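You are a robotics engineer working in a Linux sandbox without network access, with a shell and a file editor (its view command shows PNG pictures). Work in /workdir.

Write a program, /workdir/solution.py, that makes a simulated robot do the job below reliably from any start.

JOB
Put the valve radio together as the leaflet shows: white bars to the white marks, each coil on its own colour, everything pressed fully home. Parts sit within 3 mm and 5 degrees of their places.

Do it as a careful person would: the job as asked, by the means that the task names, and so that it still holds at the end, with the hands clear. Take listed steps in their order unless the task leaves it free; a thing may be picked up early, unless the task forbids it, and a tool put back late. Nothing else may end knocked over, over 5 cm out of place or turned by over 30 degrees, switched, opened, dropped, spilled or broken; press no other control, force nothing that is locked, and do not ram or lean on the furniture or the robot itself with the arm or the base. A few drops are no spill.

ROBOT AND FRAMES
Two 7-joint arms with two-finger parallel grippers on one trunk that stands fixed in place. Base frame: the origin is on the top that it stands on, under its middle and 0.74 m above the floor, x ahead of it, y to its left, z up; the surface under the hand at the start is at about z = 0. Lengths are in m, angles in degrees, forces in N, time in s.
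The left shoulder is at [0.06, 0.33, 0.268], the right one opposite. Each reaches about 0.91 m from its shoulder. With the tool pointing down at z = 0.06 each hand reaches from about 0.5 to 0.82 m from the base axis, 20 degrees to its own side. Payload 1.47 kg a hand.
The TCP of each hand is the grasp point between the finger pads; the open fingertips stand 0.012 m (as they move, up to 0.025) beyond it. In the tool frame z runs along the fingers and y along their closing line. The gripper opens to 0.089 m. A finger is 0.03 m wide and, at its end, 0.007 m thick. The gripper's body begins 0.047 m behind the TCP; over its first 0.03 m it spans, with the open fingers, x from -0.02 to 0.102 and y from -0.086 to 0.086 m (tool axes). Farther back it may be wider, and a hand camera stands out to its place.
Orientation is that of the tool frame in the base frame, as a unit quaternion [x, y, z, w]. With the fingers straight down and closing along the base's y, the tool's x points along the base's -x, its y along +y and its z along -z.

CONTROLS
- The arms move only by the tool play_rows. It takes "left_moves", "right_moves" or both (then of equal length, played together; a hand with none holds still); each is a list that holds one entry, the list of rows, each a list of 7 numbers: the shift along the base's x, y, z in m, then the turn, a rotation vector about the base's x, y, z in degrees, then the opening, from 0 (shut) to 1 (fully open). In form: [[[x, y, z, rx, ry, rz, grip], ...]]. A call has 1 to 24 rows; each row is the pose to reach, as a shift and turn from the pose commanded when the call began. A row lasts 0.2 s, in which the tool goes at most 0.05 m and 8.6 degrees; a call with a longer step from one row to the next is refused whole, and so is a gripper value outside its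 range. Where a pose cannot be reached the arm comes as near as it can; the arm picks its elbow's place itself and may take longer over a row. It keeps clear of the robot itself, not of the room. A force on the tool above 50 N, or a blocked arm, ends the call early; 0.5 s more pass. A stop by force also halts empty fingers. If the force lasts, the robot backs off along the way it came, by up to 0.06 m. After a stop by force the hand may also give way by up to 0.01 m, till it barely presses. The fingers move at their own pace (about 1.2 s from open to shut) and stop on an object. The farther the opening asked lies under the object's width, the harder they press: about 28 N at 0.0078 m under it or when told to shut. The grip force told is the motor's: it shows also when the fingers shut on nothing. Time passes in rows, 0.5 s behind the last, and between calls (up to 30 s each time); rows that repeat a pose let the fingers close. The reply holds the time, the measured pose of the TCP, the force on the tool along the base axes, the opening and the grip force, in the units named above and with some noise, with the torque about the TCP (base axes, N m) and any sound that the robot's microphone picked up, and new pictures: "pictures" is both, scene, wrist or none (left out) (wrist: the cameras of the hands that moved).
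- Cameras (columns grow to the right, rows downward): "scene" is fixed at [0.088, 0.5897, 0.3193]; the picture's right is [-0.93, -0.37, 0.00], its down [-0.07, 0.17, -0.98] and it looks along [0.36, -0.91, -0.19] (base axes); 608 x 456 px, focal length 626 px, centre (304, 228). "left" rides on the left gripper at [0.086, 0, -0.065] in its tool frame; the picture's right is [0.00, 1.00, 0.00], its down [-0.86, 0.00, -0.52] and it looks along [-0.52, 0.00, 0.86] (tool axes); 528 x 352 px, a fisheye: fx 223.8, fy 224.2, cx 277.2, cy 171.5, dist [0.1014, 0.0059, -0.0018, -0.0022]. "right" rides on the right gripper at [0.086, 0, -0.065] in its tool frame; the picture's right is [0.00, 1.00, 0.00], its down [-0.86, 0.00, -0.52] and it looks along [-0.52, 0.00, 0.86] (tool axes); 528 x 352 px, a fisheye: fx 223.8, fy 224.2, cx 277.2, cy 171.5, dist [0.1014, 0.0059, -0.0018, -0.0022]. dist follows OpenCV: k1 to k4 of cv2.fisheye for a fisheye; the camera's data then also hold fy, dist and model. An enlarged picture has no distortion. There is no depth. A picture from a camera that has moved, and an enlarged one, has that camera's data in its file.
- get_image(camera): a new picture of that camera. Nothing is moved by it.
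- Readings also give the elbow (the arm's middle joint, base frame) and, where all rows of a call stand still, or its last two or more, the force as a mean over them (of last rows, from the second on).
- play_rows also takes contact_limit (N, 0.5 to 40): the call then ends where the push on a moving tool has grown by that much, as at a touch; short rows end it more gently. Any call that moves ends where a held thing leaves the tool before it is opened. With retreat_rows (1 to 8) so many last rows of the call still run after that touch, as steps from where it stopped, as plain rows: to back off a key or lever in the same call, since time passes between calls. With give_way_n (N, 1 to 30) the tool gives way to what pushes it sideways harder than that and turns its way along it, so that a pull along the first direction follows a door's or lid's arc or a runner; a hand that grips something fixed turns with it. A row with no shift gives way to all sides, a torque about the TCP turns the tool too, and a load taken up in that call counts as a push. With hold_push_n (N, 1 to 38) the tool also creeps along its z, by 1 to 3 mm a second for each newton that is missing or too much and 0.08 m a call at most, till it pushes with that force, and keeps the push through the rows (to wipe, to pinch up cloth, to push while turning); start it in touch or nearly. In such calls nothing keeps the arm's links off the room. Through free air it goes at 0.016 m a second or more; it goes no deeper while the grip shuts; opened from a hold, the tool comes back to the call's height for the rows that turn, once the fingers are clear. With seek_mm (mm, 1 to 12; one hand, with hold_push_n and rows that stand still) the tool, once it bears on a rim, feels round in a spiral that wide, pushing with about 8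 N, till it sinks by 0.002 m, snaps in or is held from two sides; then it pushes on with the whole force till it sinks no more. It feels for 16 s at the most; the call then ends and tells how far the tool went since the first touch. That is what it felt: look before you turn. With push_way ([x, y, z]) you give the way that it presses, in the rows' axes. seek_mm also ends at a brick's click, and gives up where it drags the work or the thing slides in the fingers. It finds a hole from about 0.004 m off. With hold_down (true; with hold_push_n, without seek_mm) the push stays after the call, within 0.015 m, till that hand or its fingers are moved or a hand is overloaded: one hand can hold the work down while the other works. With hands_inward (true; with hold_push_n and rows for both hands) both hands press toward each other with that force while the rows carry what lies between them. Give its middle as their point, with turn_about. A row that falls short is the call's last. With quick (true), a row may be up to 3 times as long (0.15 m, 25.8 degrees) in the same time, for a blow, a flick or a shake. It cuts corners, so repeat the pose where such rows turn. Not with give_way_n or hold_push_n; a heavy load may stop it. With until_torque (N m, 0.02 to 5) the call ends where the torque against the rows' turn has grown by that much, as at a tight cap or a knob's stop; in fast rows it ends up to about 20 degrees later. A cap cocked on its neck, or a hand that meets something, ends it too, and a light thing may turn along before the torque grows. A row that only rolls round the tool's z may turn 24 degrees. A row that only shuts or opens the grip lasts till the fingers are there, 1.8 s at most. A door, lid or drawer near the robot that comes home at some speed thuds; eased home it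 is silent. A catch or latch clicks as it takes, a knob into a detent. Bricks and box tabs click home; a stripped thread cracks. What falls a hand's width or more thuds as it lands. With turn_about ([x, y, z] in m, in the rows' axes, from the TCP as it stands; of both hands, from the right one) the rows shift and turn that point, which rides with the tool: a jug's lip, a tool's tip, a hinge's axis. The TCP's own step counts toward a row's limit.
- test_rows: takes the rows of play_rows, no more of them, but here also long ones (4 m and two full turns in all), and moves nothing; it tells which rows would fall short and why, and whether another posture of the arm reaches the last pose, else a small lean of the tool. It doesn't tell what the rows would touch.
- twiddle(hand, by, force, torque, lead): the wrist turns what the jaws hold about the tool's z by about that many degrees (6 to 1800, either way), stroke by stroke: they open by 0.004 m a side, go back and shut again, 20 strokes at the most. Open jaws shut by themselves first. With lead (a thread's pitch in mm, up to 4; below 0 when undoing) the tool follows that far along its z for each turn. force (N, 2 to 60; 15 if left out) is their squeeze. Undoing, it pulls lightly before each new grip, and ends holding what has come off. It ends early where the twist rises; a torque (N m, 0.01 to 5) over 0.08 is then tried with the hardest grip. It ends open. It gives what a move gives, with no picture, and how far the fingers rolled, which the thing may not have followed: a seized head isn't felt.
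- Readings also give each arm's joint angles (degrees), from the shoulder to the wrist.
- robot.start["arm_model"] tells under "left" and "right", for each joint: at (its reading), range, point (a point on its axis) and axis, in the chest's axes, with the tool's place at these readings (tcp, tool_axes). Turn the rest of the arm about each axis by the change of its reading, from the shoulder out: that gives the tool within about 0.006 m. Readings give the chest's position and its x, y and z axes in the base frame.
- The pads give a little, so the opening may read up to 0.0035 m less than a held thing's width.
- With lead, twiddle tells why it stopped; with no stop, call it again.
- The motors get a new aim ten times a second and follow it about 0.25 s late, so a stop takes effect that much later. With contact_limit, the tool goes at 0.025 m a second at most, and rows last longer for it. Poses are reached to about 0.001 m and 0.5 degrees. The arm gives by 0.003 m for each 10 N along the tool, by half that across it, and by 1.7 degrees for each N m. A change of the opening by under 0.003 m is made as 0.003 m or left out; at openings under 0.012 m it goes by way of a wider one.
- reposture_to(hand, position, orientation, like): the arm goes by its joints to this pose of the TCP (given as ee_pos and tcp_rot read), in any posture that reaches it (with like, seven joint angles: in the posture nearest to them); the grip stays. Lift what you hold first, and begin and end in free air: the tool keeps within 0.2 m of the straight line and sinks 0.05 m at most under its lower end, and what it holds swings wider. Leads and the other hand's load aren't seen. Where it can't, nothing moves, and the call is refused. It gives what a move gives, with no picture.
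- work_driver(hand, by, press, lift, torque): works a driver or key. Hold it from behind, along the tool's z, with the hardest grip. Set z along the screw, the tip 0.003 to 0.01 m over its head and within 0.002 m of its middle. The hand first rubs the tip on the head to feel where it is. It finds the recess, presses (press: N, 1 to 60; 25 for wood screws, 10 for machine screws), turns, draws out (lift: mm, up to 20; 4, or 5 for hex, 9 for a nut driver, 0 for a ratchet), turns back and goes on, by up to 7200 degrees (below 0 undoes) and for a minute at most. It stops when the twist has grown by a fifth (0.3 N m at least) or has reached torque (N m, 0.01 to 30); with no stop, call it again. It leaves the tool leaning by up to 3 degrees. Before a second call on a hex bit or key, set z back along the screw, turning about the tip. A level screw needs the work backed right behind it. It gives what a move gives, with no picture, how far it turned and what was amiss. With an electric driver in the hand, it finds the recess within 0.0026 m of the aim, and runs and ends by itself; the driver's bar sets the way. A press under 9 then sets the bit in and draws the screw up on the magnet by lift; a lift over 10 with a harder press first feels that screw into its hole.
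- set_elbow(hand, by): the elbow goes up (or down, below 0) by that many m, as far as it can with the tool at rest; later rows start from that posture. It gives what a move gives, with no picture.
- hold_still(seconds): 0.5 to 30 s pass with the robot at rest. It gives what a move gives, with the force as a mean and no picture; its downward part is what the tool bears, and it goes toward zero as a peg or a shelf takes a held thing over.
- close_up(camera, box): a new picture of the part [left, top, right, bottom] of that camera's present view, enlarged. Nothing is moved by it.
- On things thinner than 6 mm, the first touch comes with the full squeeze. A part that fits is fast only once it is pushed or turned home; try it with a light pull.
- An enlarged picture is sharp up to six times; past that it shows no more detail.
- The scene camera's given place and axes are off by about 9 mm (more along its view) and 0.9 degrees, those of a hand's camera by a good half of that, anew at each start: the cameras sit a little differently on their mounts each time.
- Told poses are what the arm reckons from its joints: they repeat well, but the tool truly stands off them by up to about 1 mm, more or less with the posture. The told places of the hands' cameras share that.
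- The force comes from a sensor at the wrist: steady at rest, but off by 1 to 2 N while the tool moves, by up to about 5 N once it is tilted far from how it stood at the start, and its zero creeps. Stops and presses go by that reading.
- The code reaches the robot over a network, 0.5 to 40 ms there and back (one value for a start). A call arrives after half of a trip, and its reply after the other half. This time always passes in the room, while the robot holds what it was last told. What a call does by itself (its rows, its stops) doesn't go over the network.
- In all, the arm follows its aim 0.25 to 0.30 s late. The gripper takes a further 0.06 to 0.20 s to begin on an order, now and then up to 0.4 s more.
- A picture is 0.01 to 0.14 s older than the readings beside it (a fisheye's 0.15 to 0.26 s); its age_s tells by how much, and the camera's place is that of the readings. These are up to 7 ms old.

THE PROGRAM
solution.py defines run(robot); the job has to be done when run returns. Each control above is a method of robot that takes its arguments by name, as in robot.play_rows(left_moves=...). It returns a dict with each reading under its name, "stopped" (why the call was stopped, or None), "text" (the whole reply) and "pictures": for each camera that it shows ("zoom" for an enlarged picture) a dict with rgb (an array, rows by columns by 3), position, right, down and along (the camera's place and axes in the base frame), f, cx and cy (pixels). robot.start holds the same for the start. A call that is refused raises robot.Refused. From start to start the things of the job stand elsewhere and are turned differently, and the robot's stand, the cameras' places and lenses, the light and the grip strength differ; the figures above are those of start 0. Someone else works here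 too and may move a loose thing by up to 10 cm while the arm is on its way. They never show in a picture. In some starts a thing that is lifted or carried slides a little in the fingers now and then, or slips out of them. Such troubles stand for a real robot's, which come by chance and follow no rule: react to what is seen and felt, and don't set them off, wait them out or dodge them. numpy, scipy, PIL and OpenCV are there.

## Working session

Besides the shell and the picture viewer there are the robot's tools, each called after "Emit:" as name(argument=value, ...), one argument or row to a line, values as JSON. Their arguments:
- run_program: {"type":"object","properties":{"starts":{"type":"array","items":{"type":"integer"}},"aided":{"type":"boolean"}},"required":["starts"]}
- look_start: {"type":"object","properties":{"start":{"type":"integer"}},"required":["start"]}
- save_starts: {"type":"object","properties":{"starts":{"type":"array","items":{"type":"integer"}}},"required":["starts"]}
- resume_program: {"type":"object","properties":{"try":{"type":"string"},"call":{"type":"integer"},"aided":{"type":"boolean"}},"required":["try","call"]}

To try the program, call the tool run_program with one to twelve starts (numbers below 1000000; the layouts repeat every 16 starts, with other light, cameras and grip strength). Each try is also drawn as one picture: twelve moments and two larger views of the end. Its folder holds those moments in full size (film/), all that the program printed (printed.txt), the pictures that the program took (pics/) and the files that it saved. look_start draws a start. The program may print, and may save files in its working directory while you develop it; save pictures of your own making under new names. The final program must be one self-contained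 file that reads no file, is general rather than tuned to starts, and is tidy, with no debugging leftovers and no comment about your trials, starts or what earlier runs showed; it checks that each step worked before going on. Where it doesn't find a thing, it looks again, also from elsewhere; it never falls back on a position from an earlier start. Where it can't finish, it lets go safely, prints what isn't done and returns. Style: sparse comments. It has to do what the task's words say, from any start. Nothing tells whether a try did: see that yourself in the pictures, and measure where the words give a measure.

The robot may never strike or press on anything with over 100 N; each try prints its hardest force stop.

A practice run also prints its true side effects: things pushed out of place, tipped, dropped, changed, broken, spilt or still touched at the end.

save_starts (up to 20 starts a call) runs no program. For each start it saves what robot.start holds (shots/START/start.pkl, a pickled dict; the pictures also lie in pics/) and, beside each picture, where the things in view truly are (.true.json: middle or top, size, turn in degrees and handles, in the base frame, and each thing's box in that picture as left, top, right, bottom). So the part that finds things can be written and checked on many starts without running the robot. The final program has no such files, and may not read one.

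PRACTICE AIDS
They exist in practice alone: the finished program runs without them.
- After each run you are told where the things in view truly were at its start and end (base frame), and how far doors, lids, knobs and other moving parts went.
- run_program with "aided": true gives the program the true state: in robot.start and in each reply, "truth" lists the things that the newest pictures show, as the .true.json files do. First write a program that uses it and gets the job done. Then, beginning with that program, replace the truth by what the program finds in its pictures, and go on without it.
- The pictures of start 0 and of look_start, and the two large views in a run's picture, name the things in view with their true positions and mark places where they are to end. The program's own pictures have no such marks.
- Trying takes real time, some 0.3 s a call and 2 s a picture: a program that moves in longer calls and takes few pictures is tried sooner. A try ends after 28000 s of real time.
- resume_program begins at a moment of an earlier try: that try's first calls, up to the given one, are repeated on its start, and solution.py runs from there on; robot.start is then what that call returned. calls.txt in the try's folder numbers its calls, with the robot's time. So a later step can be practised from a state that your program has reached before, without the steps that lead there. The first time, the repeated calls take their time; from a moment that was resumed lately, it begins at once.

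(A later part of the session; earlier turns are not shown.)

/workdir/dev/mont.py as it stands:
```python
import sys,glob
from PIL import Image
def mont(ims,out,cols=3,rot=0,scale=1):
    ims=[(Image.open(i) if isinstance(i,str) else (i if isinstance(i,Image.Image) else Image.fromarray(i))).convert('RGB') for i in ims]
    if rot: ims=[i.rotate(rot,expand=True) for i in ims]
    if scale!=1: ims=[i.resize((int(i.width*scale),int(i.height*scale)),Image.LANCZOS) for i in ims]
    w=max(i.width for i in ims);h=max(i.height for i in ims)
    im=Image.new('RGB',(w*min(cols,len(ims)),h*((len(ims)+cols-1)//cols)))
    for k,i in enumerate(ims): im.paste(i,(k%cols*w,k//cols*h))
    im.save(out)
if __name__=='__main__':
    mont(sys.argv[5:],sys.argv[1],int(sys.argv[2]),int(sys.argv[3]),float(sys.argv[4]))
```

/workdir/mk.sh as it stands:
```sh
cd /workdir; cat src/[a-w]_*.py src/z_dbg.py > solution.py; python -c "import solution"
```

```bash
cd /workdir && cat src/f_find.py src/g_job.py
```

```text
def colour_gain(views, chassis):
    top = grid(chassis @ pose(40 * Z), 80, 130, 4)
    return BLUE / np.median(np.concatenate([v.sample(top)[v.shows(v.project(top))] for v in views]), 0)


# ---------------------------------------------------------------- finding things

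def likeness(rgb, paint, turn):
    """How well colours match the paint; faces that do not look up are darker and less true."""
    up = (paint[:, 1] @ turn[2, :3]).clip(0)
    tone = np.log(paint[:, 2] * (0.55 + 0.45 * up[:, None]) + 12)
    off = np.log(np.maximum(rgb, 0) + 12) - tone
    spread = 0.12 - 0.07 * up + 0.25 * tone.std(-1)
    return np.exp(-0.5 * (off.mean(-1) / 0.5) ** 2 - 0.5 * (off.std(-1) / spread) ** 2)


def resemblance(views, shape, turn, places):
    """How much the views look like the shape standing at each place, from 0 to 1."""
    paint = shape.paint[RANDOM.permutation(len(shape.paint))[:70]]
    edges = shape.edges[RANDOM.permutation(np.flatnonzero(shape.edges[:, 4, 0]))[:70]]
    scores = []
    for view in views:
        eyes = (view.frame[:3, 3] - places) @ turn

        def facing(points, normals):
            return (eyes @ normals.T - (points * normals).sum(1)).clip(0)

        def mean(values, pixels, weights):
            return (values * view.shows(pixels) * weights).sum(1) / (weights.sum(1) + 1e-6)

        pixels = view.project(places[:, None] + paint[:, 0] @ turn.T)
        colour = mean(likeness(lookup(view.rgb, pixels), paint, turn), pixels, facing(paint[:, 0], paint[:, 1]))
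        pixels = view.project(places[:, None] + edges[:, 0] @ turn.T)
        seen = facing(edges[:, 0], edges[:, 2]) + facing(edges[:, 0], edges[:, 3]) > 0
        ahead = view.project(places[:, None] + (edges[:, 0] + edges[:, 1]) @ turn.T)
        ways = (lookup(view.ways, pixels) @ (-1, 1j) * (unit(ahead - pixels) @ (1, 1j)) ** 2).real
        scores.append(colour * mean(ways, pixels, seen))
    return np.sort(scores, axis=0)[-2:].mean(0)


def paint_match(views, shape, frame, screens):
    total = weights = 1e-6
    for view in views:
        points = put(frame, shape.paint[:, 0])
        weight = (unit(view.frame[:3, 3] - points) * (shape.paint[:, 1] @ frame[:3, :3].T)).sum(1).clip(0)
        weight *= in_sight(view, points, screens)
        total += weight @ likeness(view.sample(points[None])[0], shape.paint, frame)
        weights += weight.sum() + 0.1
    return total / weights


def search(views, shape, turns, places, screens=(), count=6):
    """The likeliest frames of the shape among the turns and places, each with its score."""
    scores = np.array([resemblance(views, shape, turn[:3, :3], places + turn[:3, 3]) for turn in turns])
    results = []
    for _ in range(count):
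        i, j = np.unravel_index(scores.argmax(), scores.shape)
        scores[:, norm(places - places[j], axis=1) < 20] = 0
        frame, quality = fit(views, shape, pose(places[j]) @ turns[i],
                             (5, 5, 0, 0, 0, 10 * (len(turns) > 1)), screens, pose(places[j]))
        results.append((quality * np.sqrt(paint_match(views, shape, frame, screens)), frame))
    return sorted(results, key=lambda result: -result[0])


def bar_turn(view, frame, screens):
    """How far round from its expected side the white bar shows, or None."""
    angles = np.arange(-180, 180, 0.5)
    out = about(Z, angles) @ -X
    points = put(frame, 15.1 * out + np.linspace(4, 11, 5)[:, None, None] * Z)
    white = np.log(view.sample(points).min(-1).mean(0).clip(0) + 20)
    facing = (unit(view.frame[:3, 3] - points[2]) * (out @ frame[:3, :3].T)).sum(1)
    seen = (facing > 0.1) & in_sight(view, points[2], screens)

    def mean(low, high):
        return np.mean([np.roll(white, -i) for i in range(2 * low, 2 * high + 1)], axis=0)

    score = seen * (mean(-9, 9) - (mean(-17, -10) + mean(10, 17)) / 2)
    contrast = mean(-6, 6) - np.maximum(mean(-18, -13), mean(13, 18))
    return angles[score.argmax()] if score.max() > 0.2 and contrast[score.argmax()] > 0.25 else None


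def find_wall(views, chassis):
    """The y at which the yellowish bench top ends on the right."""
    points = grid(pose(chassis[:3, 3] - 480 * Y), 150, 300, 2)
    warmth = []
    for view in views:
        rgb = np.log(view.sample(points).clip(0) + 12)
        warmth.append(np.ma.masked_array(rgb[..., 1] - rgb[..., 2], ~view.shows(view.project(points))))
    warmth = np.ma.median(np.ma.concatenate(warmth), axis=0).filled(0)
    drops = [warmth[i:i + 5].mean() - warmth[max(i - 30, 0):i].max() for i in range(1, len(warmth))]
    return points[0, np.argmax(drops) + 1, 1]


# ---------------------------------------------------------------- planning a grasp

@dataclass(eq=False)
class Part:
    kind: Kind
    frame: np.ndarray
    home: bool = False


@dataclass
class Stop:
    """A tool pose among things, and the pose and posture from which the hand comes down to it."""
    tool: np.ndarray
    above: np.ndarray
    posture: np.ndarray
    cost: float


def plan_stop(tool, foot, solids, skin):
    low, cost = best_posture(tool, solids)
    if low is None or hand_room(low, [], skin)[0] < 2:
        return None
    for shortfall in 0, 30, 60, 90, 120:
        above = moved(tool, (190 - foot - shortfall) * Z)
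        high, more = best_posture(above, solids, low, 0.3)
        if high is not None and abs(high[6] - low[6]) < 30 and hand_room(high, solids, skin)[0] > 2:
            return Stop(tool, above, high, cost + best_posture(above, solids)[1] / 2 + shortfall / 6)
    return None


def plan_grasp(kind, frame, seat, solids, shunned):
    """The best way to take a part so that it can also be set down: key, gap, pick stop, place stop."""
    x, y, _, _, radius = np.max(kind.shape.blocks, axis=0)
    yaws = range(-180, 180, 90 if kind.period == 180 else 10)
    gaps = {yaw: 2 * (radius + (x if yaw % 180 else y)) + 12 for yaw in yaws}
    skins = {gap: hand_points(gap) for gap in set(gaps.values())}
    near = [s for s in solids + TRUNK if s.distance(np.array([frame, seat])[:, :3, 3]).min() < 170]
    ends = frame, seat

    def tool_at(end, yaw, tilt):
        return ends[end] @ pointing(kind.hold * Z, yaw, tilt) @ pose(-kind.depth * Z)

    @cache
    def tightness(end, yaw, tilt):
        room = distance(near, put(tool_at(end, yaw, tilt), skins[gaps[yaw]]) + 3 * Z).min()
        return np.inf if room < 1 else 0.6 * max(0, 8 - room) ** 2

    @cache
    def stop(end, yaw, tilt):
        return plan_stop(tool_at(end, yaw, tilt), ends[end][2, 3], solids, skins[gaps[yaw]])

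    options = []
    for yaw, tilt, spin in product(yaws, range(-30, 31, 5), range(0, 360, kind.period or 10)):
        final = (yaw + spin + 180) % 360 - 180
        cost = tightness(0, yaw, tilt) + tightness(1, final, tilt) + 0.4 * abs(tilt)
        cost += 8 * (kind.period == 360 and abs(yaw) > 50)  # the camera would not see the bar
        cost += sum(30 / (1 + abs(yaw - a) / 10 + abs(tilt - b) / 5) for a, b in shunned)
        options.append((cost, yaw, final, tilt))
    best, plan = np.inf, None
    for cost, yaw, final, tilt in sorted(options):
        if cost < best and (pick := stop(0, yaw, tilt)) and (place := stop(1, final, tilt)):
            if cost + pick.cost + place.cost < best:
                best, plan = cost + pick.cost + place.cost, ((yaw, tilt), gaps[yaw], pick, place)
                info = f'plan {yaw} {final} {tilt} cost {best:.0f} tight {tightness(0, yaw, tilt):.0f} {tightness(1, final, tilt):.0f} stops {pick.cost:.0f} {place.cost:.0f} lift {(pick.above - pick.tool)[2, 3]:.0f} {pick.posture.round()}'  # dbg
    if plan is None:
        raise Trouble('no grasp has room')
    dbg(kind.name, info)
    return plan


def viewpoint(target, away, yaw, tilt):
    tool = pointing((0, 0, 0), yaw, tilt)
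    return moved(tool, target - put(tool @ LENS, away * about(X, 14) @ Z))


# ---------------------------------------------------------------- the bench as seen

class Bench:
    def __init__(self, arm):
        self.arm = arm
        self.fisheye = View(arm.robot.start['pictures']['right'], pose())
        self.lens = inv(arm.tool) @ self.fisheye.told
        self.mount, self.gain = pose(), 1
        self.chassis = self.rack = None
        self.parts = []
        self.furniture = [  # a cautious guess until the bench has been seen
            Solid(pose(), (-900, -900, -99), (900, 900, 150)),
            Solid(pose(), (550, -900, 0), (900, 900, 270)),
            Solid(pose(), (-900, -2000, 0), (900, min(arm.tool[1, 3] - 85, -520), 2000))]

    def solids(self, but=None):
        solids = list(self.furniture)
        if self.chassis is not None and but is not CHASSIS:
            solids += CHASSIS.solids(self.chassis)
        if self.rack is not None and but is not RACK:
            solids += RACK.solids(self.rack)
        return solids + [s for p in self.parts if p is not but for s in p.kind.shape.solids(p.frame)]

    def picture(self, points=None):
        """An enlarged view round the points, or the whole view."""
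        arm = self.arm
        if not arm.still:
            arm.rest()
        if points is None:
            picture = arm.robot.get_image(camera='right')['pictures']['right']
        else:
            pixels = self.fisheye.project(points, arm.tool @ self.lens @ self.mount)
            size = np.array(self.fisheye.rgb.shape[1::-1])
            half = np.clip(np.ptp(pixels, axis=0).max() / 2 + 4, 45, 145)
            middle = ((pixels.min(0) + pixels.max(0)) / 2).clip(half, size - half)
            box = np.r_[middle - half, middle + half].astype(int).tolist()
            picture = arm.robot.close_up(camera='right', box=box)['pictures']['zoom']
        keep('view', mount=self.mount, gain=self.gain, tool=arm.tool, width=arm.width, chassis=self.chassis, rack=self.rack, parts=[(p.kind.name, p.frame, p.home) for p in self.parts])
        return View(picture, self.mount, self.gain, fingers(arm.tool, arm.width))

    def picture_of(self, kind, frame, margin):
        x, y, _, top, radius = np.max(kind.shape.blocks, axis=0)
        side = max(x, y) + radius + margin
        return self.picture(put(frame, corners((-side, -side, -margin), (side, side, top + margin))))

    def tour(self, stations, half=None):
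        """Views from each station (target, distance, yaw, tilt) that can be reached."""
        views = []
        self.arm.grip(OPEN)
        for target, away, yaw, tilt in stations:
            solids, options = self.solids(), []
            for turn, back in product((0, -20, 20, -45, 45), (0, 40, 80)):
                tool = viewpoint(target + back * Y, away, yaw + turn, tilt)
                posture, cost = best_posture(tool, solids, self.arm.joints)
                if posture is not None and hand_room(posture, solids, hand_points(OPEN, 16))[0] > 25:
                    options.append((cost + abs(turn) / 4 + back / 5, tool, posture))
            if options:
                _, tool, posture = min(options, key=lambda option: option[0])
                self.arm.travel(tool, solids, posture)
                views.append(self.picture(half and target + corners((-half, -half, 0), (half, half, 0))))
        return views

    def learn(self):
        """Finds the chassis, calibrates the camera on it and maps the furniture."""
        for x, y, yaw in (310, -290, 25), (300, -170, 60), (330, -330, -90):
            wide = self.tour([(np.array([x, y, 0]), 450, yaw, 17)])
            chassis = find_chassis(wide[0]) if wide else None
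            if chassis is not None:
                break
        else:
            raise Trouble('the chassis is not in sight')
        self.chassis, self.gain = chassis, colour_gain(wide, chassis)
        self.map_furniture(wide)
        top = put(chassis, 45 * Z)
        views = self.tour([(top, 230, 60, 30), (top, 210, 175, 20), (top, 230, -90, -10),
                           (top, 200, -60, 20), (top, 220, 0, -5)], 120)
        self.gain = self.gain * colour_gain(views, chassis)
        self.mount, self.chassis = calibrate(views, chassis)
        self.map_furniture(wide + self.tour([(put(self.chassis, (120, -130, 0)), 330, 180, 17)]))
        self.furniture.pop()

    def map_furniture(self, views):
        views = [View(view.picture, self.mount, self.gain, view.screens) for view in views]
        origin = pose(self.chassis[:3, 3])
        wall = find_wall(views, self.chassis) - origin[1, 3]
        slopes = [pose(turn=yaw * Z) @ pose(turn=-62 * Y) for yaw in range(-12, 13, 2)]
        spots = grid(origin @ pose((200, -110, 0)), 80, 170, 5).reshape(-1, 3)
        score, leaflet = search(views, LEAFLET, slopes, spots, count=3)[0]
        dbg('wall', wall, 'leaflet', score, leaflet[:3, 3])
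        half = 214 if score > 0.2 else 900
        self.furniture = [
            Solid(origin, (-900, -900, -99), (900, 900, 0)),
            Solid(origin, (-900, -2000, 0), (900, wall + 3, 2000)),
            Solid(origin, (400, -900, 0), (900, 900, 2000)),
            Solid(leaflet, (-5, -half, -250), (303, half, 4)),
            Solid(origin, (-100, 190, 0), (400, 900, 110)),  # the neighbouring kit
            Solid(origin, (-400, -900, 0), (400, -150, 135))]  # parts not yet seen

    def survey(self):
        """Finds every part that is not home yet."""
        stations = [(put(pose(self.chassis[:3, 3]), (x, y, 0)), 350, yaw, tilt) for x, y, yaw, tilt in (
            (120, -130, 180, 17), (100, -300, -100, 17), (-60, -300, -90, 10))]
        views = self.tour(stations, 300)
        self.identify(views)

    def identify(self, views):
        self.parts, self.rack = [part for part in self.parts if part.home], None
        spots = grid(pose(self.chassis[:3, 3] - 180 * Y), 280, 320, 4).reshape(-1, 3)

        def free(margin):
            return spots[distance(self.solids(), spots + 15 * Z) > margin]

        def wanted(kind):
            return len(kind.seats) - sum(part.kind is kind for part in self.parts)

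        if wanted(PLUG):
            turns = [pose(20 * Z, yaw * Z) for yaw in range(0, 180, 30)]
            plug = search(views, PLUG.shape, turns, free(8), self.solids(), 3)[0][1]
            turns = [pose(turn=yaw * Z) @ inv(pose((*PLUG.slots[0], 20))) for yaw in range(0, 360, 2)]
            score, self.rack = search(views, RACK, turns, plug[None, :3, 3], self.solids(), 1)[0]
            dbg('rack', score, self.rack[:3, 3], heading(self.rack[:, 0]))
            for kind in KINDS:
                found = [fit(views, kind.shape, self.rack @ pose((*slot, 20)), (3, 3, 0, 0, 0, 0)) for slot in kind.slots]
                dbg(kind.name, [round(float(q), 2) for f, q in found])
                self.parts += [Part(kind, f) for f, q in found if q > 0.33][:wanted(kind)]
        for kind in KINDS:
            if wanted(kind) and not kind.slots:
                found = search(views, kind.shape, [pose()], free(10), self.solids())
                dbg(kind.name, [(round(float(q), 2), f[:2, 3].round()) for q, f in found[:3]])
                self.parts += [Part(kind, f) for q, f in found if q > 0.28][:wanted(kind)]

    def locate(self, part, reach):
        """Looks at a loose part again; gives how far it is from where it was thought to be."""
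        view = self.picture_of(part.kind, part.frame, 2 * reach + 5)
        spans = reach, reach, 0, 0, 0, 4 * (part.kind.period == 180)
        frame, quality = fit([view], part.kind.shape, part.frame, spans, self.solids(part),
                             pose(part.frame[:3, 3]))
        paint = paint_match([view], part.kind.shape, frame, self.solids(part))
        bar = bar_turn(view, frame, self.solids(part)) if part.kind.period == 360 else None
        keep('locate', kind=part.kind.name, frame=frame)
        dbg(' locate', between(part.frame, frame)[0], frame[:3, 3], f'{heading(frame[:, 0]):.1f} q{quality:.2f} p{paint:.2f} bar {bar}', truth_near(frame[:3, 3]))
        if quality < 0.35:
            raise Trouble('it is not where it was')
        shift, part.frame = norm(frame[:3, 3] - part.frame[:3, 3]), frame
        return shift


# ---------------------------------------------------------------- the work

class Fitter:
    def __init__(self, robot):
        self.arm = Arm(robot)
        self.bench = Bench(self.arm)

    def park_left(self):
        start = self.arm.robot.start
        x, y, z = np.multiply(start['left_ee_pos'], 1000)
        way = [pose((x, y, z), Rotation.from_quat(start['left_tcp_rot']).as_rotvec(degrees=True)),
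               pointing((min(x, 420), y, max(z, 350)), 0), pointing((340, 370, 360), 55)]
        for a, b in zip(way, way[1:]):
            self.arm.robot.play_rows(left_moves=Arm.rows(a, b, OPEN))

    def take(self, part, seat, shunned):
        """Grips the part and gives the stops at which it is taken and set down."""
        arm, bench, kind = self.arm, self.bench, part.kind
        for _ in range(5):
            key, gap, pick, place = plan_grasp(kind, part.frame, seat, bench.solids(part), shunned)
            grasp = inv(part.frame) @ pick.tool
            arm.grip(gap)
            arm.travel(pick.above, bench.solids(), pick.posture)
            if not arm.reaches(pick.tool):
                dbg(' not in reach')
                shunned.append(key)
            elif bench.locate(part, 6) < 3:
                break
        else:
            raise Trouble('could not get at it')
        clear = np.max(kind.shape.blocks, axis=0)[3] - kind.hold + 30
        if not arm.line(moved(part.frame @ grasp, clear * Z), 20):
            raise Trouble('something is in the way')
        bench.locate(part, 3)
        if not arm.line(part.frame @ grasp, contact_limit=8):
            raise Trouble('the fingers met something')
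        arm.grip(0)
        arm.rest()
        dbg(' gripped', arm.width, between(part.frame @ grasp, arm.tool))
        if abs(arm.width - (gap - 12)) > 3.5:
            raise Trouble('the grasp missed')
        return pick, place, grasp

    def in_hand(self, view, part, hold, spans=(1, 0.5, 5, 0, 5, 0)):
        tool = self.arm.tool
        frame, quality = fit([view], part.kind.shape, tool @ hold, spans, self.bench.solids(part),
                             tool @ pose(part.kind.depth * Z))
        bar = bar_turn(view, frame, self.bench.solids(part)) if part.kind.period == 360 else None
        keep('hand', kind=part.kind.name, frame=frame, hold=hold)
        dbg(' in hand', *between(pose(), inv(tool @ hold) @ frame), f'q{quality:.2f} bar {bar} at', frame[:3, 3], f'{heading(frame[:, 0]):.1f}', truth_near(put(frame, 20 * Z)))
        return inv(tool) @ frame, quality, bar

    def push(self, goal, floor, limit, axis=None):
        """Presses down, yielding sideways, until a snap, the floor or the force limit."""
        arm = self.arm
        for _ in range(30):
            force, torque = arm.force - self.zero[0], arm.torque - self.zero[1]
            off = goal[:3, 3] - arm.tool[:3, 3]
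            twist = 0 if axis is None else (torque - np.cross(axis - arm.tool[:3, 3], force))[2]
            dbg('   push', -off, force, round(twist))
            if 'snap' in arm.sounds or -off[2] < floor or force[2] > limit - 1 or norm(force) > 46:
                break
            shift = 0.2 * force + 0.3 * off
            shift[2] = -min(2, 0.25 * (limit - force[2]) + 0.2)
            if not arm.line(moved(arm.aim, shift, np.clip(twist / 40, -3, 3) * (abs(twist) > 35) * Z)):
                break
        return arm.tool[2, 3] - goal[2, 3]

    def touch_down(self, goal, height):
        """Settles exactly over the goal and comes down until something is felt."""
        arm = self.arm
        over = moved(goal, height * Z)
        for _ in range(3):
            shift, turn = between(arm.tool, over)
            if norm(shift[:2]) < 0.35 and abs(shift[2]) < 2 and norm(turn) < 0.7:
                break
            if not arm.line(moved(arm.aim, shift, turn), 10):
                raise Trouble('something is in the way')
        arm.rest()
        self.zero = arm.force, arm.torque
        arm.shift(-height * Z, 3, contact_limit=4)

    def install(self, part, spot, shunned):
        arm, bench, kind = self.arm, self.bench, part.kind
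        pick, place, grasp = self.take(part, bench.chassis @ pose(spot), shunned)
        seat = inv(bench.chassis) @ place.tool @ inv(grasp)
        view = bench.picture_of(kind, part.frame, 6)
        hold, quality, _ = self.in_hand(view, part, inv(arm.tool) @ part.frame, (1, 1, 0, 0, 0, 0))
        if quality < 0.4:
            hold = inv(arm.tool) @ part.frame
        first = self.in_hand(view, part, hold)[0] if quality > 0.4 else hold
        width = arm.width
        arm.shift(18 * Z, 6)
        arm.line(moved(arm.aim, (pick.above - arm.aim)[2, 3] * Z), 25)
        load = put(hold, np.r_[kind.shape.edges[::25, 0], np.array(PINS) - kind.stroke * Z])
        if abs(arm.width - width) < 3:
            arm.travel(place.above, bench.solids(part), place.posture, load)
        if abs(arm.width - width) > 3:
            raise Trouble('it slipped out')
        self.in_hand(bench.picture_of(kind, arm.tool @ hold, 6), part, first)
        arm.line(moved(place.tool, (95 if kind is CAN else 35) * Z), 20)
        for attempt in range(3):
            now, quality, bar = self.in_hand(bench.picture_of(kind, arm.tool @ hold, 6), part, first)
            shift, turn = between(first, now)
            if norm(shift) > 1.2 or norm(turn) > 1.2:
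                dbg(' SLID', shift, turn)
                hold, first = now @ inv(first) @ hold, now
            if bar is not None and abs(bar) > 1.5:
                hold, first = hold @ pose(turn=bar * Z), first @ pose(turn=bar * Z)
            part.frame = arm.tool @ hold
            view = bench.picture(put(bench.chassis @ seat, corners((-50, -50, 0), (50, 50, 0))))
            chassis, quality = fit([view], CHASSIS, bench.chassis, (2, 2, 0, 0, 0, 0), bench.solids(CHASSIS))
            keep('seat', frame=chassis)
            holes, centres = find_holes(view, chassis, bench.solids(CHASSIS))  # dbg
            dbg(' chassis', between(bench.chassis, chassis)[0], f'q{quality:.2f}', len(holes), len(holes) and np.median(centres - put(bench.chassis, holes), 0))
            goal = chassis @ seat @ inv(hold)
            arm.sounds = ''
            self.touch_down(goal, 70 if kind is CAN else kind.stroke + 4)
            left = self.push(goal, -2 if kind.stroke == 10.5 else 5, 20 if kind.stroke == 10.5 else 14, put(chassis @ seat, 0 * Z) if kind.period else None)
            arm.shift((arm.tool - arm.aim)[2, 3] * Z)
            if left < kind.stroke - 3 or kind is CAN:
                break
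            dbg(' MISSED', left)
            self.in_hand(bench.picture_of(kind, arm.tool @ hold, 6), part, first)
            arm.shift(20 * Z, 10)
        else:
            raise Trouble('it does not go in')
        self.in_hand(bench.picture_of(kind, arm.tool @ hold, 6), part, first)
        arm.grip(width + 12)
        part.frame, part.home = chassis @ seat, True
        top = np.max(kind.shape.blocks, axis=0)[3]
        goal = pointing(put(part.frame, (top + 25) * Z), heading(arm.tool[:, 1]) - 90)
        arm.line(moved(arm.aim, (goal[2, 3] + 25 - arm.tool[2, 3]) * Z), 20)
        arm.line(moved(goal, 25 * Z))
        if 'snap' not in arm.sounds:
            arm.grip(0)
            self.touch_down(goal, 12)
            self.push(goal, 1, 44)
            arm.line(moved(goal, 25 * Z), 10)
            arm.grip(width + 12)
        view = bench.picture_of(kind, part.frame, 10)
        frame, quality = fit([view], kind.shape, part.frame, (0.5, 0.5, 5, 0, 0, 0), bench.solids(part))
        bar = bar_turn(view, frame, self.bench.solids(part)) if part.kind.period == 360 else None
        keep('done', kind=kind.name, frame=frame)
        dbg(' DONE', arm.sounds, between(part.frame, frame)[0], f'q{quality:.2f} bar {bar}', truth_near(put(frame, 20 * Z)))
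        arm.line(moved(arm.aim, (215 - arm.aim[2, 3]) * Z))

    def work(self):
        self.park_left()
        self.bench.learn()
        self.bench.survey()
        for kind in KINDS:
            for spot in kind.seats:
                shunned = []
                for attempt in range(2):
                    try:
                        loose = [p for p in self.bench.parts if p.kind is kind and not p.home]
                        if not loose:
                            raise Trouble('not found')
                        self.install(loose[0], spot, shunned)
                        break
                    except Trouble as trouble:
                        dbg('TROUBLE', kind.name, trouble)
                        self.bench.picture()
                        if self.arm.gap == 0 and self.arm.width > 5:
                            return
                        self.arm.line(moved(self.arm.aim, max(0, 215 - self.arm.aim[2, 3]) * Z))
                        self.bench.survey()


def run(robot):
    Fitter(robot).work()
```

```bash
cd /workdir && cat src/z_dbg.py; cat dev/h.py 2>/dev/null || cat h.py; ls; ls dev; cat dev/t4.py
```

```text
# ================================================================ dev harness
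import pickle as _pk, time as _tm, traceback as _tb
np.set_printoptions(precision=2, suppress=True, linewidth=200)
_LOG = None
_KEEP = []
_STATE = {'n': 0}
def dbg(*a):
    if _LOG is None: print(*a)
    else: print(*a, file=_LOG, flush=True)
def keep(tag, **k):
    _KEEP.append(dict(tag=tag, call=_STATE['n'], **k))
class _Proxy:
    def __init__(s, r): s._r = r; s.start = r.start; s.Refused = r.Refused; s.calls = open('detail.txt', 'w')
    def __getattr__(s, name):
        f = getattr(s._r, name)
        def g(**k):
            _STATE['n'] += 1
            o = f(**k)
            kk = {a: (np.round(b[0][-1], 4).tolist(), len(b[0])) if a.endswith('moves') else (np.round(b, 3).tolist() if isinstance(b, list) else b) for a, b in k.items()}
            extra = [l for l in o['text'].split('\n') if not l.startswith(('left_', 'right_', 'chest', 'time', 'head', 'truth')) and 'joints allow' not in l]
            print(_STATE['n'], name, kk, '->', *[f"{a[6:]}={o[a]}" for a in ('right_ee_pos', 'right_tcp_rot', 'right_contact_force', 'right_ft_torque', 'right_width', 'right_joint angles') if a in o], o.get('time'), str(extra)[:400], file=s.calls, flush=True)
            if o.get('heard'): dbg('  HEARD', _STATE['n'], o['heard'])
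            if o.get('pictures'):
                for c, p in o['pictures'].items(): _KEEP.append(dict(tag='pic', call=_STATE['n'], pic=p, truth=o.get('truth')))
                _STATE['truth'] = o.get('truth')
            return o
        return g
def truth_near(p):
    T = _STATE.get('truth')
    if not T: return ''
    T = T['things'] if isinstance(T, dict) else T
    if not T: return ''
    t = min(T, key=lambda t: norm(np.multiply(t['centre'], 1000) - p))
    return f"TRUTH {t['name']} {np.multiply(t['centre'], 1000)} yaw {t['yaw']} tilt {t['tilt']}"
_run = run
def run(robot):
    global _LOG
    _LOG = open('log.txt', 'w'); t = _tm.time()
    try: _run(_Proxy(robot))
    except BaseException:
        dbg(_tb.format_exc()); raise
    finally:
        dbg('calls', _STATE['n'], 'real', round(_tm.time() - t), 'cpu', round(_tm.process_time())); _pk.dump(_KEEP, open('S.pkl', 'wb'))
import sys,glob,pickle,os
sys.path.insert(0,'/workdir/dev')
from mont import mont
for _f in sorted(glob.glob('/workdir/src/[a-w]_*.py')): exec(compile(open(_f).read(),_f,'exec'))
np.set_printoptions(precision=2, suppress=True, linewidth=200)
def dbg(*a): print(*a)
def keep(*a,**k): pass
def u8(a): return np.clip(a,0,255).astype(np.uint8)
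def load(d):
    K=pickle.load(open(d+'/S.pkl','rb')); pics={k['call']:k for k in K if k['tag']=='pic'}; out=[]
    for k in K:
        if k['tag']!='pic':
            c=max([c for c in pics if c<=k['call']],default=None)
            out.append({**(pics[c] if c else {}),**k})
    return out
def things(k):
    T=k.get('truth') or []; return T['things'] if isinstance(T,dict) else T
SURV=sorted(glob.glob('/workdir/runs/01[23]_*'))
def draw(v,items,scale=1):
    im=cv2.resize(u8(v.rgb),None,fx=scale,fy=scale,interpolation=cv2.INTER_CUBIC)
    for shape,frame,*scr in items:
        for p in outline(v,shape,frame,scr[0] if scr else [])[1]:
            x,y=np.rint((p+.5)*scale-.5).astype(int); im[y,x]=(0,255,255)
    return im
dev
mk.sh
pics
runs
shots
solution.py
src
start0
v
XL.pkl
ba.pkl
ba.py
base0.py
base1.py
cal.pkl
found.pkl
h.py
kin.py
kin2.py
mont.py
t1.py
t2.py
t3.py
t4.py
vis0.py
exec(open('dev/h.py').read())
import time
from multiprocessing import Pool
FO=pickle.load(open('dev/found.pkl','rb'))
def one(d):
    global dbg
    out=[]; dbg=lambda *a: out.append(' '.join(map(str,a)))
    F=FO[d]; B=Bench.__new__(Bench); B.chassis=F['C']; B.rack=F['rack']; o=pose(F['C'][:3,3]); wall=F['wall']-o[1,3]
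    B.furniture=[Solid(o,(-900,-900,-99),(900,900,0)),Solid(o,(-900,-2000,0),(900,wall+3,2000)),Solid(o,(400,-900,0),(900,900,2000)),Solid(F['L']@pose(turn=-2*Y),(-5,-214,-250),(303,214,4)),Solid(o,(-100,190,0),(400,900,110))]
    B.parts=[Part(k,f) for k in KINDS for f in ([F['rack']@pose((*s,20)) for s in k.slots] or F[k.name])]
    res=[]
    for k in KINDS:
        for s in k.seats:
            p=[p for p in B.parts if p.kind is k and not p.home][0]; seat=B.chassis@pose(s)
            try:
                plan_grasp(k,p.frame,seat,B.solids(p),[]); w=out[-1].split('plan')[1].split(); res.append(f"{k.name[:3]} {w[0]}/{w[1]}/{w[2]} c{w[4]}"+(f"[t{w[6]},{w[7]} s{w[9]},{w[10]} l{w[12]}]" if int(w[4])>22 else ''))
            except Trouble as e: res.append(k.name+' FAIL')
            p.frame,p.home=seat,True
    return d[-2:]+' '+' | '.join(res)
if __name__=='__main__':
    for r in Pool(2).map(one,SURV): print(r)
```

```bash
cd /workdir && sh mk.sh && echo ok
```

```text
ok
```

Emit:
run_program(
  starts=[0,1,2],
  aided=true,
)

```text
start 0: the program crashed; ended at 525 s after 397 calls; force stops 2, the hardest at 50 N; side effects: radio can0 is still touched; picture: runs/014_start0/film.png
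truly, at the start (base frame, m): radio chassis middle [0.323, -0.065, 0.028], turned -90.0 degrees; small valve middle [0.346, -0.267, 0.055], turned 88.0 degrees; small valve middle [0.341, -0.392, 0.055], turned 88.0 degrees; small valve middle [0.339, -0.452, 0.055], turned 88.0 degrees; big valve middle [0.344, -0.329, 0.068], turned 88.0 degrees; red coil middle [0.282, -0.326, 0.042], turned 88.0 degrees; green coil middle [0.277, -0.45, 0.042], turned 88.0 degrees; screening can middle [0.415, -0.368, 0.037], turned 90.0 degrees; screening can middle [0.497, -0.447, 0.037], turned 92.0 degrees; brown crystal middle [0.279, -0.39, 0.03], turned 88.0 degrees; yellow voltage plug middle [0.284, -0.264, 0.025], turned 88.0 degrees; small cream knob middle [0.414, -0.236, 0.01], turned 113.0 degrees; big black knob middle [0.41, -0.302, 0.01], turned 92.0 degrees; small cream knob middle [0.461, -0.205, 0.01], turned 63.0 degrees; leaflet middle [0.604, -0.177, 0.133], turned -86.0 degrees; teal cell middle [0.316, 0.158, 0.038], turned 10.0 degrees
truly, at the end (base frame, m): radio chassis middle [0.323, -0.065, 0.028], turned -90.0 degrees; small valve middle [0.378, -0.094, 0.08], turned 90.0 degrees; small valve middle [0.378, -0.028, 0.08], turned 90.0 degrees; small valve middle [0.378, 0.038, 0.08], turned 90.0 degrees; big valve middle [0.377, -0.164, 0.093], turned 90.0 degrees; red coil middle [0.323, 0.03, 0.072], turned 90.0 degrees; green coil middle [0.323, -0.047, 0.072], turned 90.0 degrees; screening can middle [0.323, 0.03, 0.149], turned -140.0 degrees; screening can middle [0.497, -0.447, 0.037], turned 92.0 degrees; brown crystal middle [0.279, -0.39, 0.03], turned 88.0 degrees; yellow voltage plug middle [0.284, -0.264, 0.025], turned 88.0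 degrees; small cream knob middle [0.414, -0.236, 0.01], turned 113.0 degrees; big black knob middle [0.41, -0.302, 0.01], turned 92.0 degrees; small cream knob middle [0.461, -0.205, 0.01], turned 63.0 degrees; teal cell middle [0.316, 0.158, 0.038], turned 10.0 degrees; teal cell middle [0.27, 0.158, 0.038], turned -130.0 degrees
Traceback (most recent call last):
  File "solution.py", line 1194, in run
    try: _run(_Proxy(robot))
         ~~~~^^^^^^^^^^^^^^^
  File "solution.py", line 1153, in run
    Fitter(robot).work()
    ~~~~~~~~~~~~~~~~~~^^
  File "solution.py", line 1141, in work
    self.install(loose[0], spot, shunned)
    ~~~~~~~~~~~~^^^^^^^^^^^^^^^^^^^^^^^^^
  File "solution.py", line 1099, in install
    self.touch_down(goal, 70 if kind is CAN else kind.stroke + 4)
    ~~~~~~~~~~~~~~~^^^^^^^^^^^^^^^^^^^^^^^^^^^^^^^^^^^^^^^^^^^^^^
  File "solution.py", line 1062, in touch_down
    arm.shift(-height * Z, 3, contact_limit=4)
    ~~~~~~~~~^^^^^^^^^^^^^^^^^^^^^^^^^^^^^^^^^
  File "solution.py", line 255, in shift
    return self.line(moved(self.aim, by), step, **options)
           ~~~~~~~~~^^^^^^^^^^^^^^^^^^^^^^^^^^^^^^^^^^^^^^
  File "solution.py", line 250, in line
    reply = self.robot.play_rows(right_moves=rows, **options)
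  File "solution.py", line 1173, in g
    o = f(**k)
Refused: the rows must be a list of 1 to 24 entries

start 1: the program crashed; ended at 536 s after 395 calls; force stops 0; side effects: radio can1 is still touched; picture: runs/014_start1/film.png
truly, at the start (base frame, m): radio chassis middle [0.323, -0.065, 0.028], turned -90.0 degrees; small valve middle [0.296, -0.281, 0.055], turned 90.0 degrees; small valve middle [0.296, -0.407, 0.055], turned 90.0 degrees; small valve middle [0.296, -0.467, 0.055], turned 90.0 degrees; big valve middle [0.296, -0.343, 0.068], turned 90.0 degrees; red coil middle [0.234, -0.343, 0.042], turned 90.0 degrees; green coil middle [0.234, -0.467, 0.042], turned 90.0 degrees; screening can middle [0.449, -0.384, 0.037], turned 100.0 degrees; screening can middle [0.438, -0.469, 0.037], turned 63.0 degrees; brown crystal middle [0.234, -0.407, 0.03], turned 90.0 degrees; yellow voltage plug middle [0.234, -0.281, 0.025], turned 90.0 degrees; small cream knob middle [0.374, -0.241, 0.01], turned 103.0 degrees; big black knob middle [0.428, -0.295, 0.01], turned 84.0 degrees; small cream knob middle [0.467, -0.133, 0.01], turned 55.0 degrees; leaflet middle [0.608, -0.135, 0.133], turned -90.0 degrees; valve block middle [0.265, -0.374, 0.01], turned -90.0 degrees
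truly, at the end (base frame, m): radio chassis middle [0.323, -0.065, 0.028], turned -90.0 degrees; small valve middle [0.378, -0.094, 0.08], turned 90.0 degrees; small valve middle [0.378, -0.028, 0.08], turned 90.0 degrees; small valve middle [0.378, 0.038, 0.08], turned 90.0 degrees; big valve middle [0.378, -0.165, 0.093], turned 90.0 degrees; red coil middle [0.323, 0.03, 0.072], turned 90.0 degrees; green coil middle [0.323, -0.047, 0.072], turned 90.0 degrees; screening can middle [0.449, -0.384, 0.037], turned 100.0 degrees; screening can middle [0.323, 0.031, 0.148], turned -47.0 degrees; brown crystal middle [0.234, -0.407, 0.03], turned 90.0 degrees; yellow voltage plug middle [0.234, -0.281, 0.025], turned 90.0 degrees; small cream knob middle [0.374, -0.241, 0.01], turned 103.0 degrees; big black knob middle [0.428, -0.295, 0.01], turned 84.0 degrees; small cream knob middle [0.467, -0.133, 0.01], turned 55.0 degrees; teal cell middle [0.316, 0.158, 0.038], turned 10.0 degrees; teal cell middle [0.27, 0.158, 0.038], turned -130.0 degrees
Traceback (most recent call last):
  File "solution.py", line 1194, in run
    try: _run(_Proxy(robot))
         ~~~~^^^^^^^^^^^^^^^
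  File "solution.py", line 1153, in run
    Fitter(robot).work()
    ~~~~~~~~~~~~~~~~~~^^
  File "solution.py", line 1141, in work
    self.install(loose[0], spot, shunned)
    ~~~~~~~~~~~~^^^^^^^^^^^^^^^^^^^^^^^^^
  File "solution.py", line 1099, in install
    self.touch_down(goal, 70 if kind is CAN else kind.stroke + 4)
    ~~~~~~~~~~~~~~~^^^^^^^^^^^^^^^^^^^^^^^^^^^^^^^^^^^^^^^^^^^^^^
  File "solution.py", line 1062, in touch_down
    arm.shift(-height * Z, 3, contact_limit=4)
    ~~~~~~~~~^^^^^^^^^^^^^^^^^^^^^^^^^^^^^^^^^
  File "solution.py", line 255, in shift
    return self.line(moved(self.aim, by), step, **options)
           ~~~~~~~~~^^^^^^^^^^^^^^^^^^^^^^^^^^^^^^^^^^^^^^
  File "solution.py", line 250, in line
    reply = self.robot.play_rows(right_moves=rows, **options)
  File "solution.py", line 1173, in g
    o = f(**k)
Refused: the rows must be a list of 1 to 24 entries

start 2: the program crashed; ended at 550 s after 397 calls; force stops 2, the hardest at 50 N; side effects: radio can1 is still touched; picture: runs/014_start2/film.png
truly, at the start (base frame, m): radio chassis middle [0.323, -0.065, 0.028], turned -90.0 degrees; small valve middle [0.302, -0.261, 0.055], turned 88.0 degrees; small valve middle [0.299, -0.387, 0.055], turned 88.0 degrees; small valve middle [0.298, -0.447, 0.055], turned 88.0 degrees; big valve middle [0.301, -0.323, 0.068], turned 88.0 degrees; red coil middle [0.239, -0.322, 0.042], turned 88.0 degrees; green coil middle [0.236, -0.446, 0.042], turned 88.0 degrees; screening can middle [0.411, -0.384, 0.037], turned 94.0 degrees; screening can middle [0.38, -0.455, 0.037], turned 76.0 degrees; brown crystal middle [0.237, -0.386, 0.03], turned 88.0 degrees; yellow voltage plug middle [0.24, -0.26, 0.025],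 turned 88.0 degrees; small cream knob middle [0.398, -0.238, 0.01], turned 92.0 degrees; big black knob middle [0.405, -0.299, 0.01], turned 82.0 degrees; small cream knob middle [0.47, -0.168, 0.01], turned 91.0 degrees; valve block middle [0.269, -0.354, 0.01], turned -92.0 degrees; leaflet middle [0.596, -0.243, 0.133], turned -89.0 degrees
truly, at the end (base frame, m): radio chassis middle [0.323, -0.065, 0.028], turned -90.0 degrees; small valve middle [0.378, -0.094, 0.08], turned 90.0 degrees; small valve middle [0.378, -0.028, 0.08], turned 90.0 degrees; small valve middle [0.378, 0.038, 0.08], turned 90.0 degrees; big valve middle [0.378, -0.164, 0.093], turned 90.0 degrees; red coil middle [0.323, 0.03, 0.072], turned 90.0 degrees; green coil middle [0.322, -0.047, 0.072], turned 90.0 degrees; screening can middle [0.411, -0.384, 0.037], turned 94.0 degrees; screening can middle [0.321, 0.03, 0.149], turned -144.0 degrees; brown crystal middle [0.237, -0.386, 0.03], turned 88.0 degrees; yellow voltage plug middle [0.24, -0.26, 0.025], turned 88.0 degrees; small cream knob middle [0.398, -0.238, 0.01], turned 92.0 degrees; big black knob middle [0.405, -0.299, 0.01], turned 82.0 degrees; small cream knob middle [0.47, -0.168, 0.01], turned 91.0 degrees; teal cell middle [0.316, 0.158, 0.038], turned 10.0 degrees; teal cell middle [0.27, 0.158, 0.038], turned -130.0 degrees
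Traceback (most recent call last):
  File "solution.py", line 1194, in run
    try: _run(_Proxy(robot))
         ~~~~^^^^^^^^^^^^^^^
  File "solution.py", line 1153, in run
    Fitter(robot).work()
    ~~~~~~~~~~~~~~~~~~^^
  File "solution.py", line 1141, in work
    self.install(loose[0], spot, shunned)
    ~~~~~~~~~~~~^^^^^^^^^^^^^^^^^^^^^^^^^
  File "solution.py", line 1099, in install
    self.touch_down(goal, 70 if kind is CAN else kind.stroke + 4)
    ~~~~~~~~~~~~~~~^^^^^^^^^^^^^^^^^^^^^^^^^^^^^^^^^^^^^^^^^^^^^^
  File "solution.py", line 1062, in touch_down
    arm.shift(-height * Z, 3, contact_limit=4)
    ~~~~~~~~~^^^^^^^^^^^^^^^^^^^^^^^^^^^^^^^^^
  File "solution.py", line 255, in shift
    return self.line(moved(self.aim, by), step, **options)
           ~~~~~~~~~^^^^^^^^^^^^^^^^^^^^^^^^^^^^^^^^^^^^^^
  File "solution.py", line 250, in line
    reply = self.robot.play_rows(right_moves=rows, **options)
  File "solution.py", line 1173, in g
    o = f(**k)
Refused: the rows must be a list of 1 to 24 entries
```

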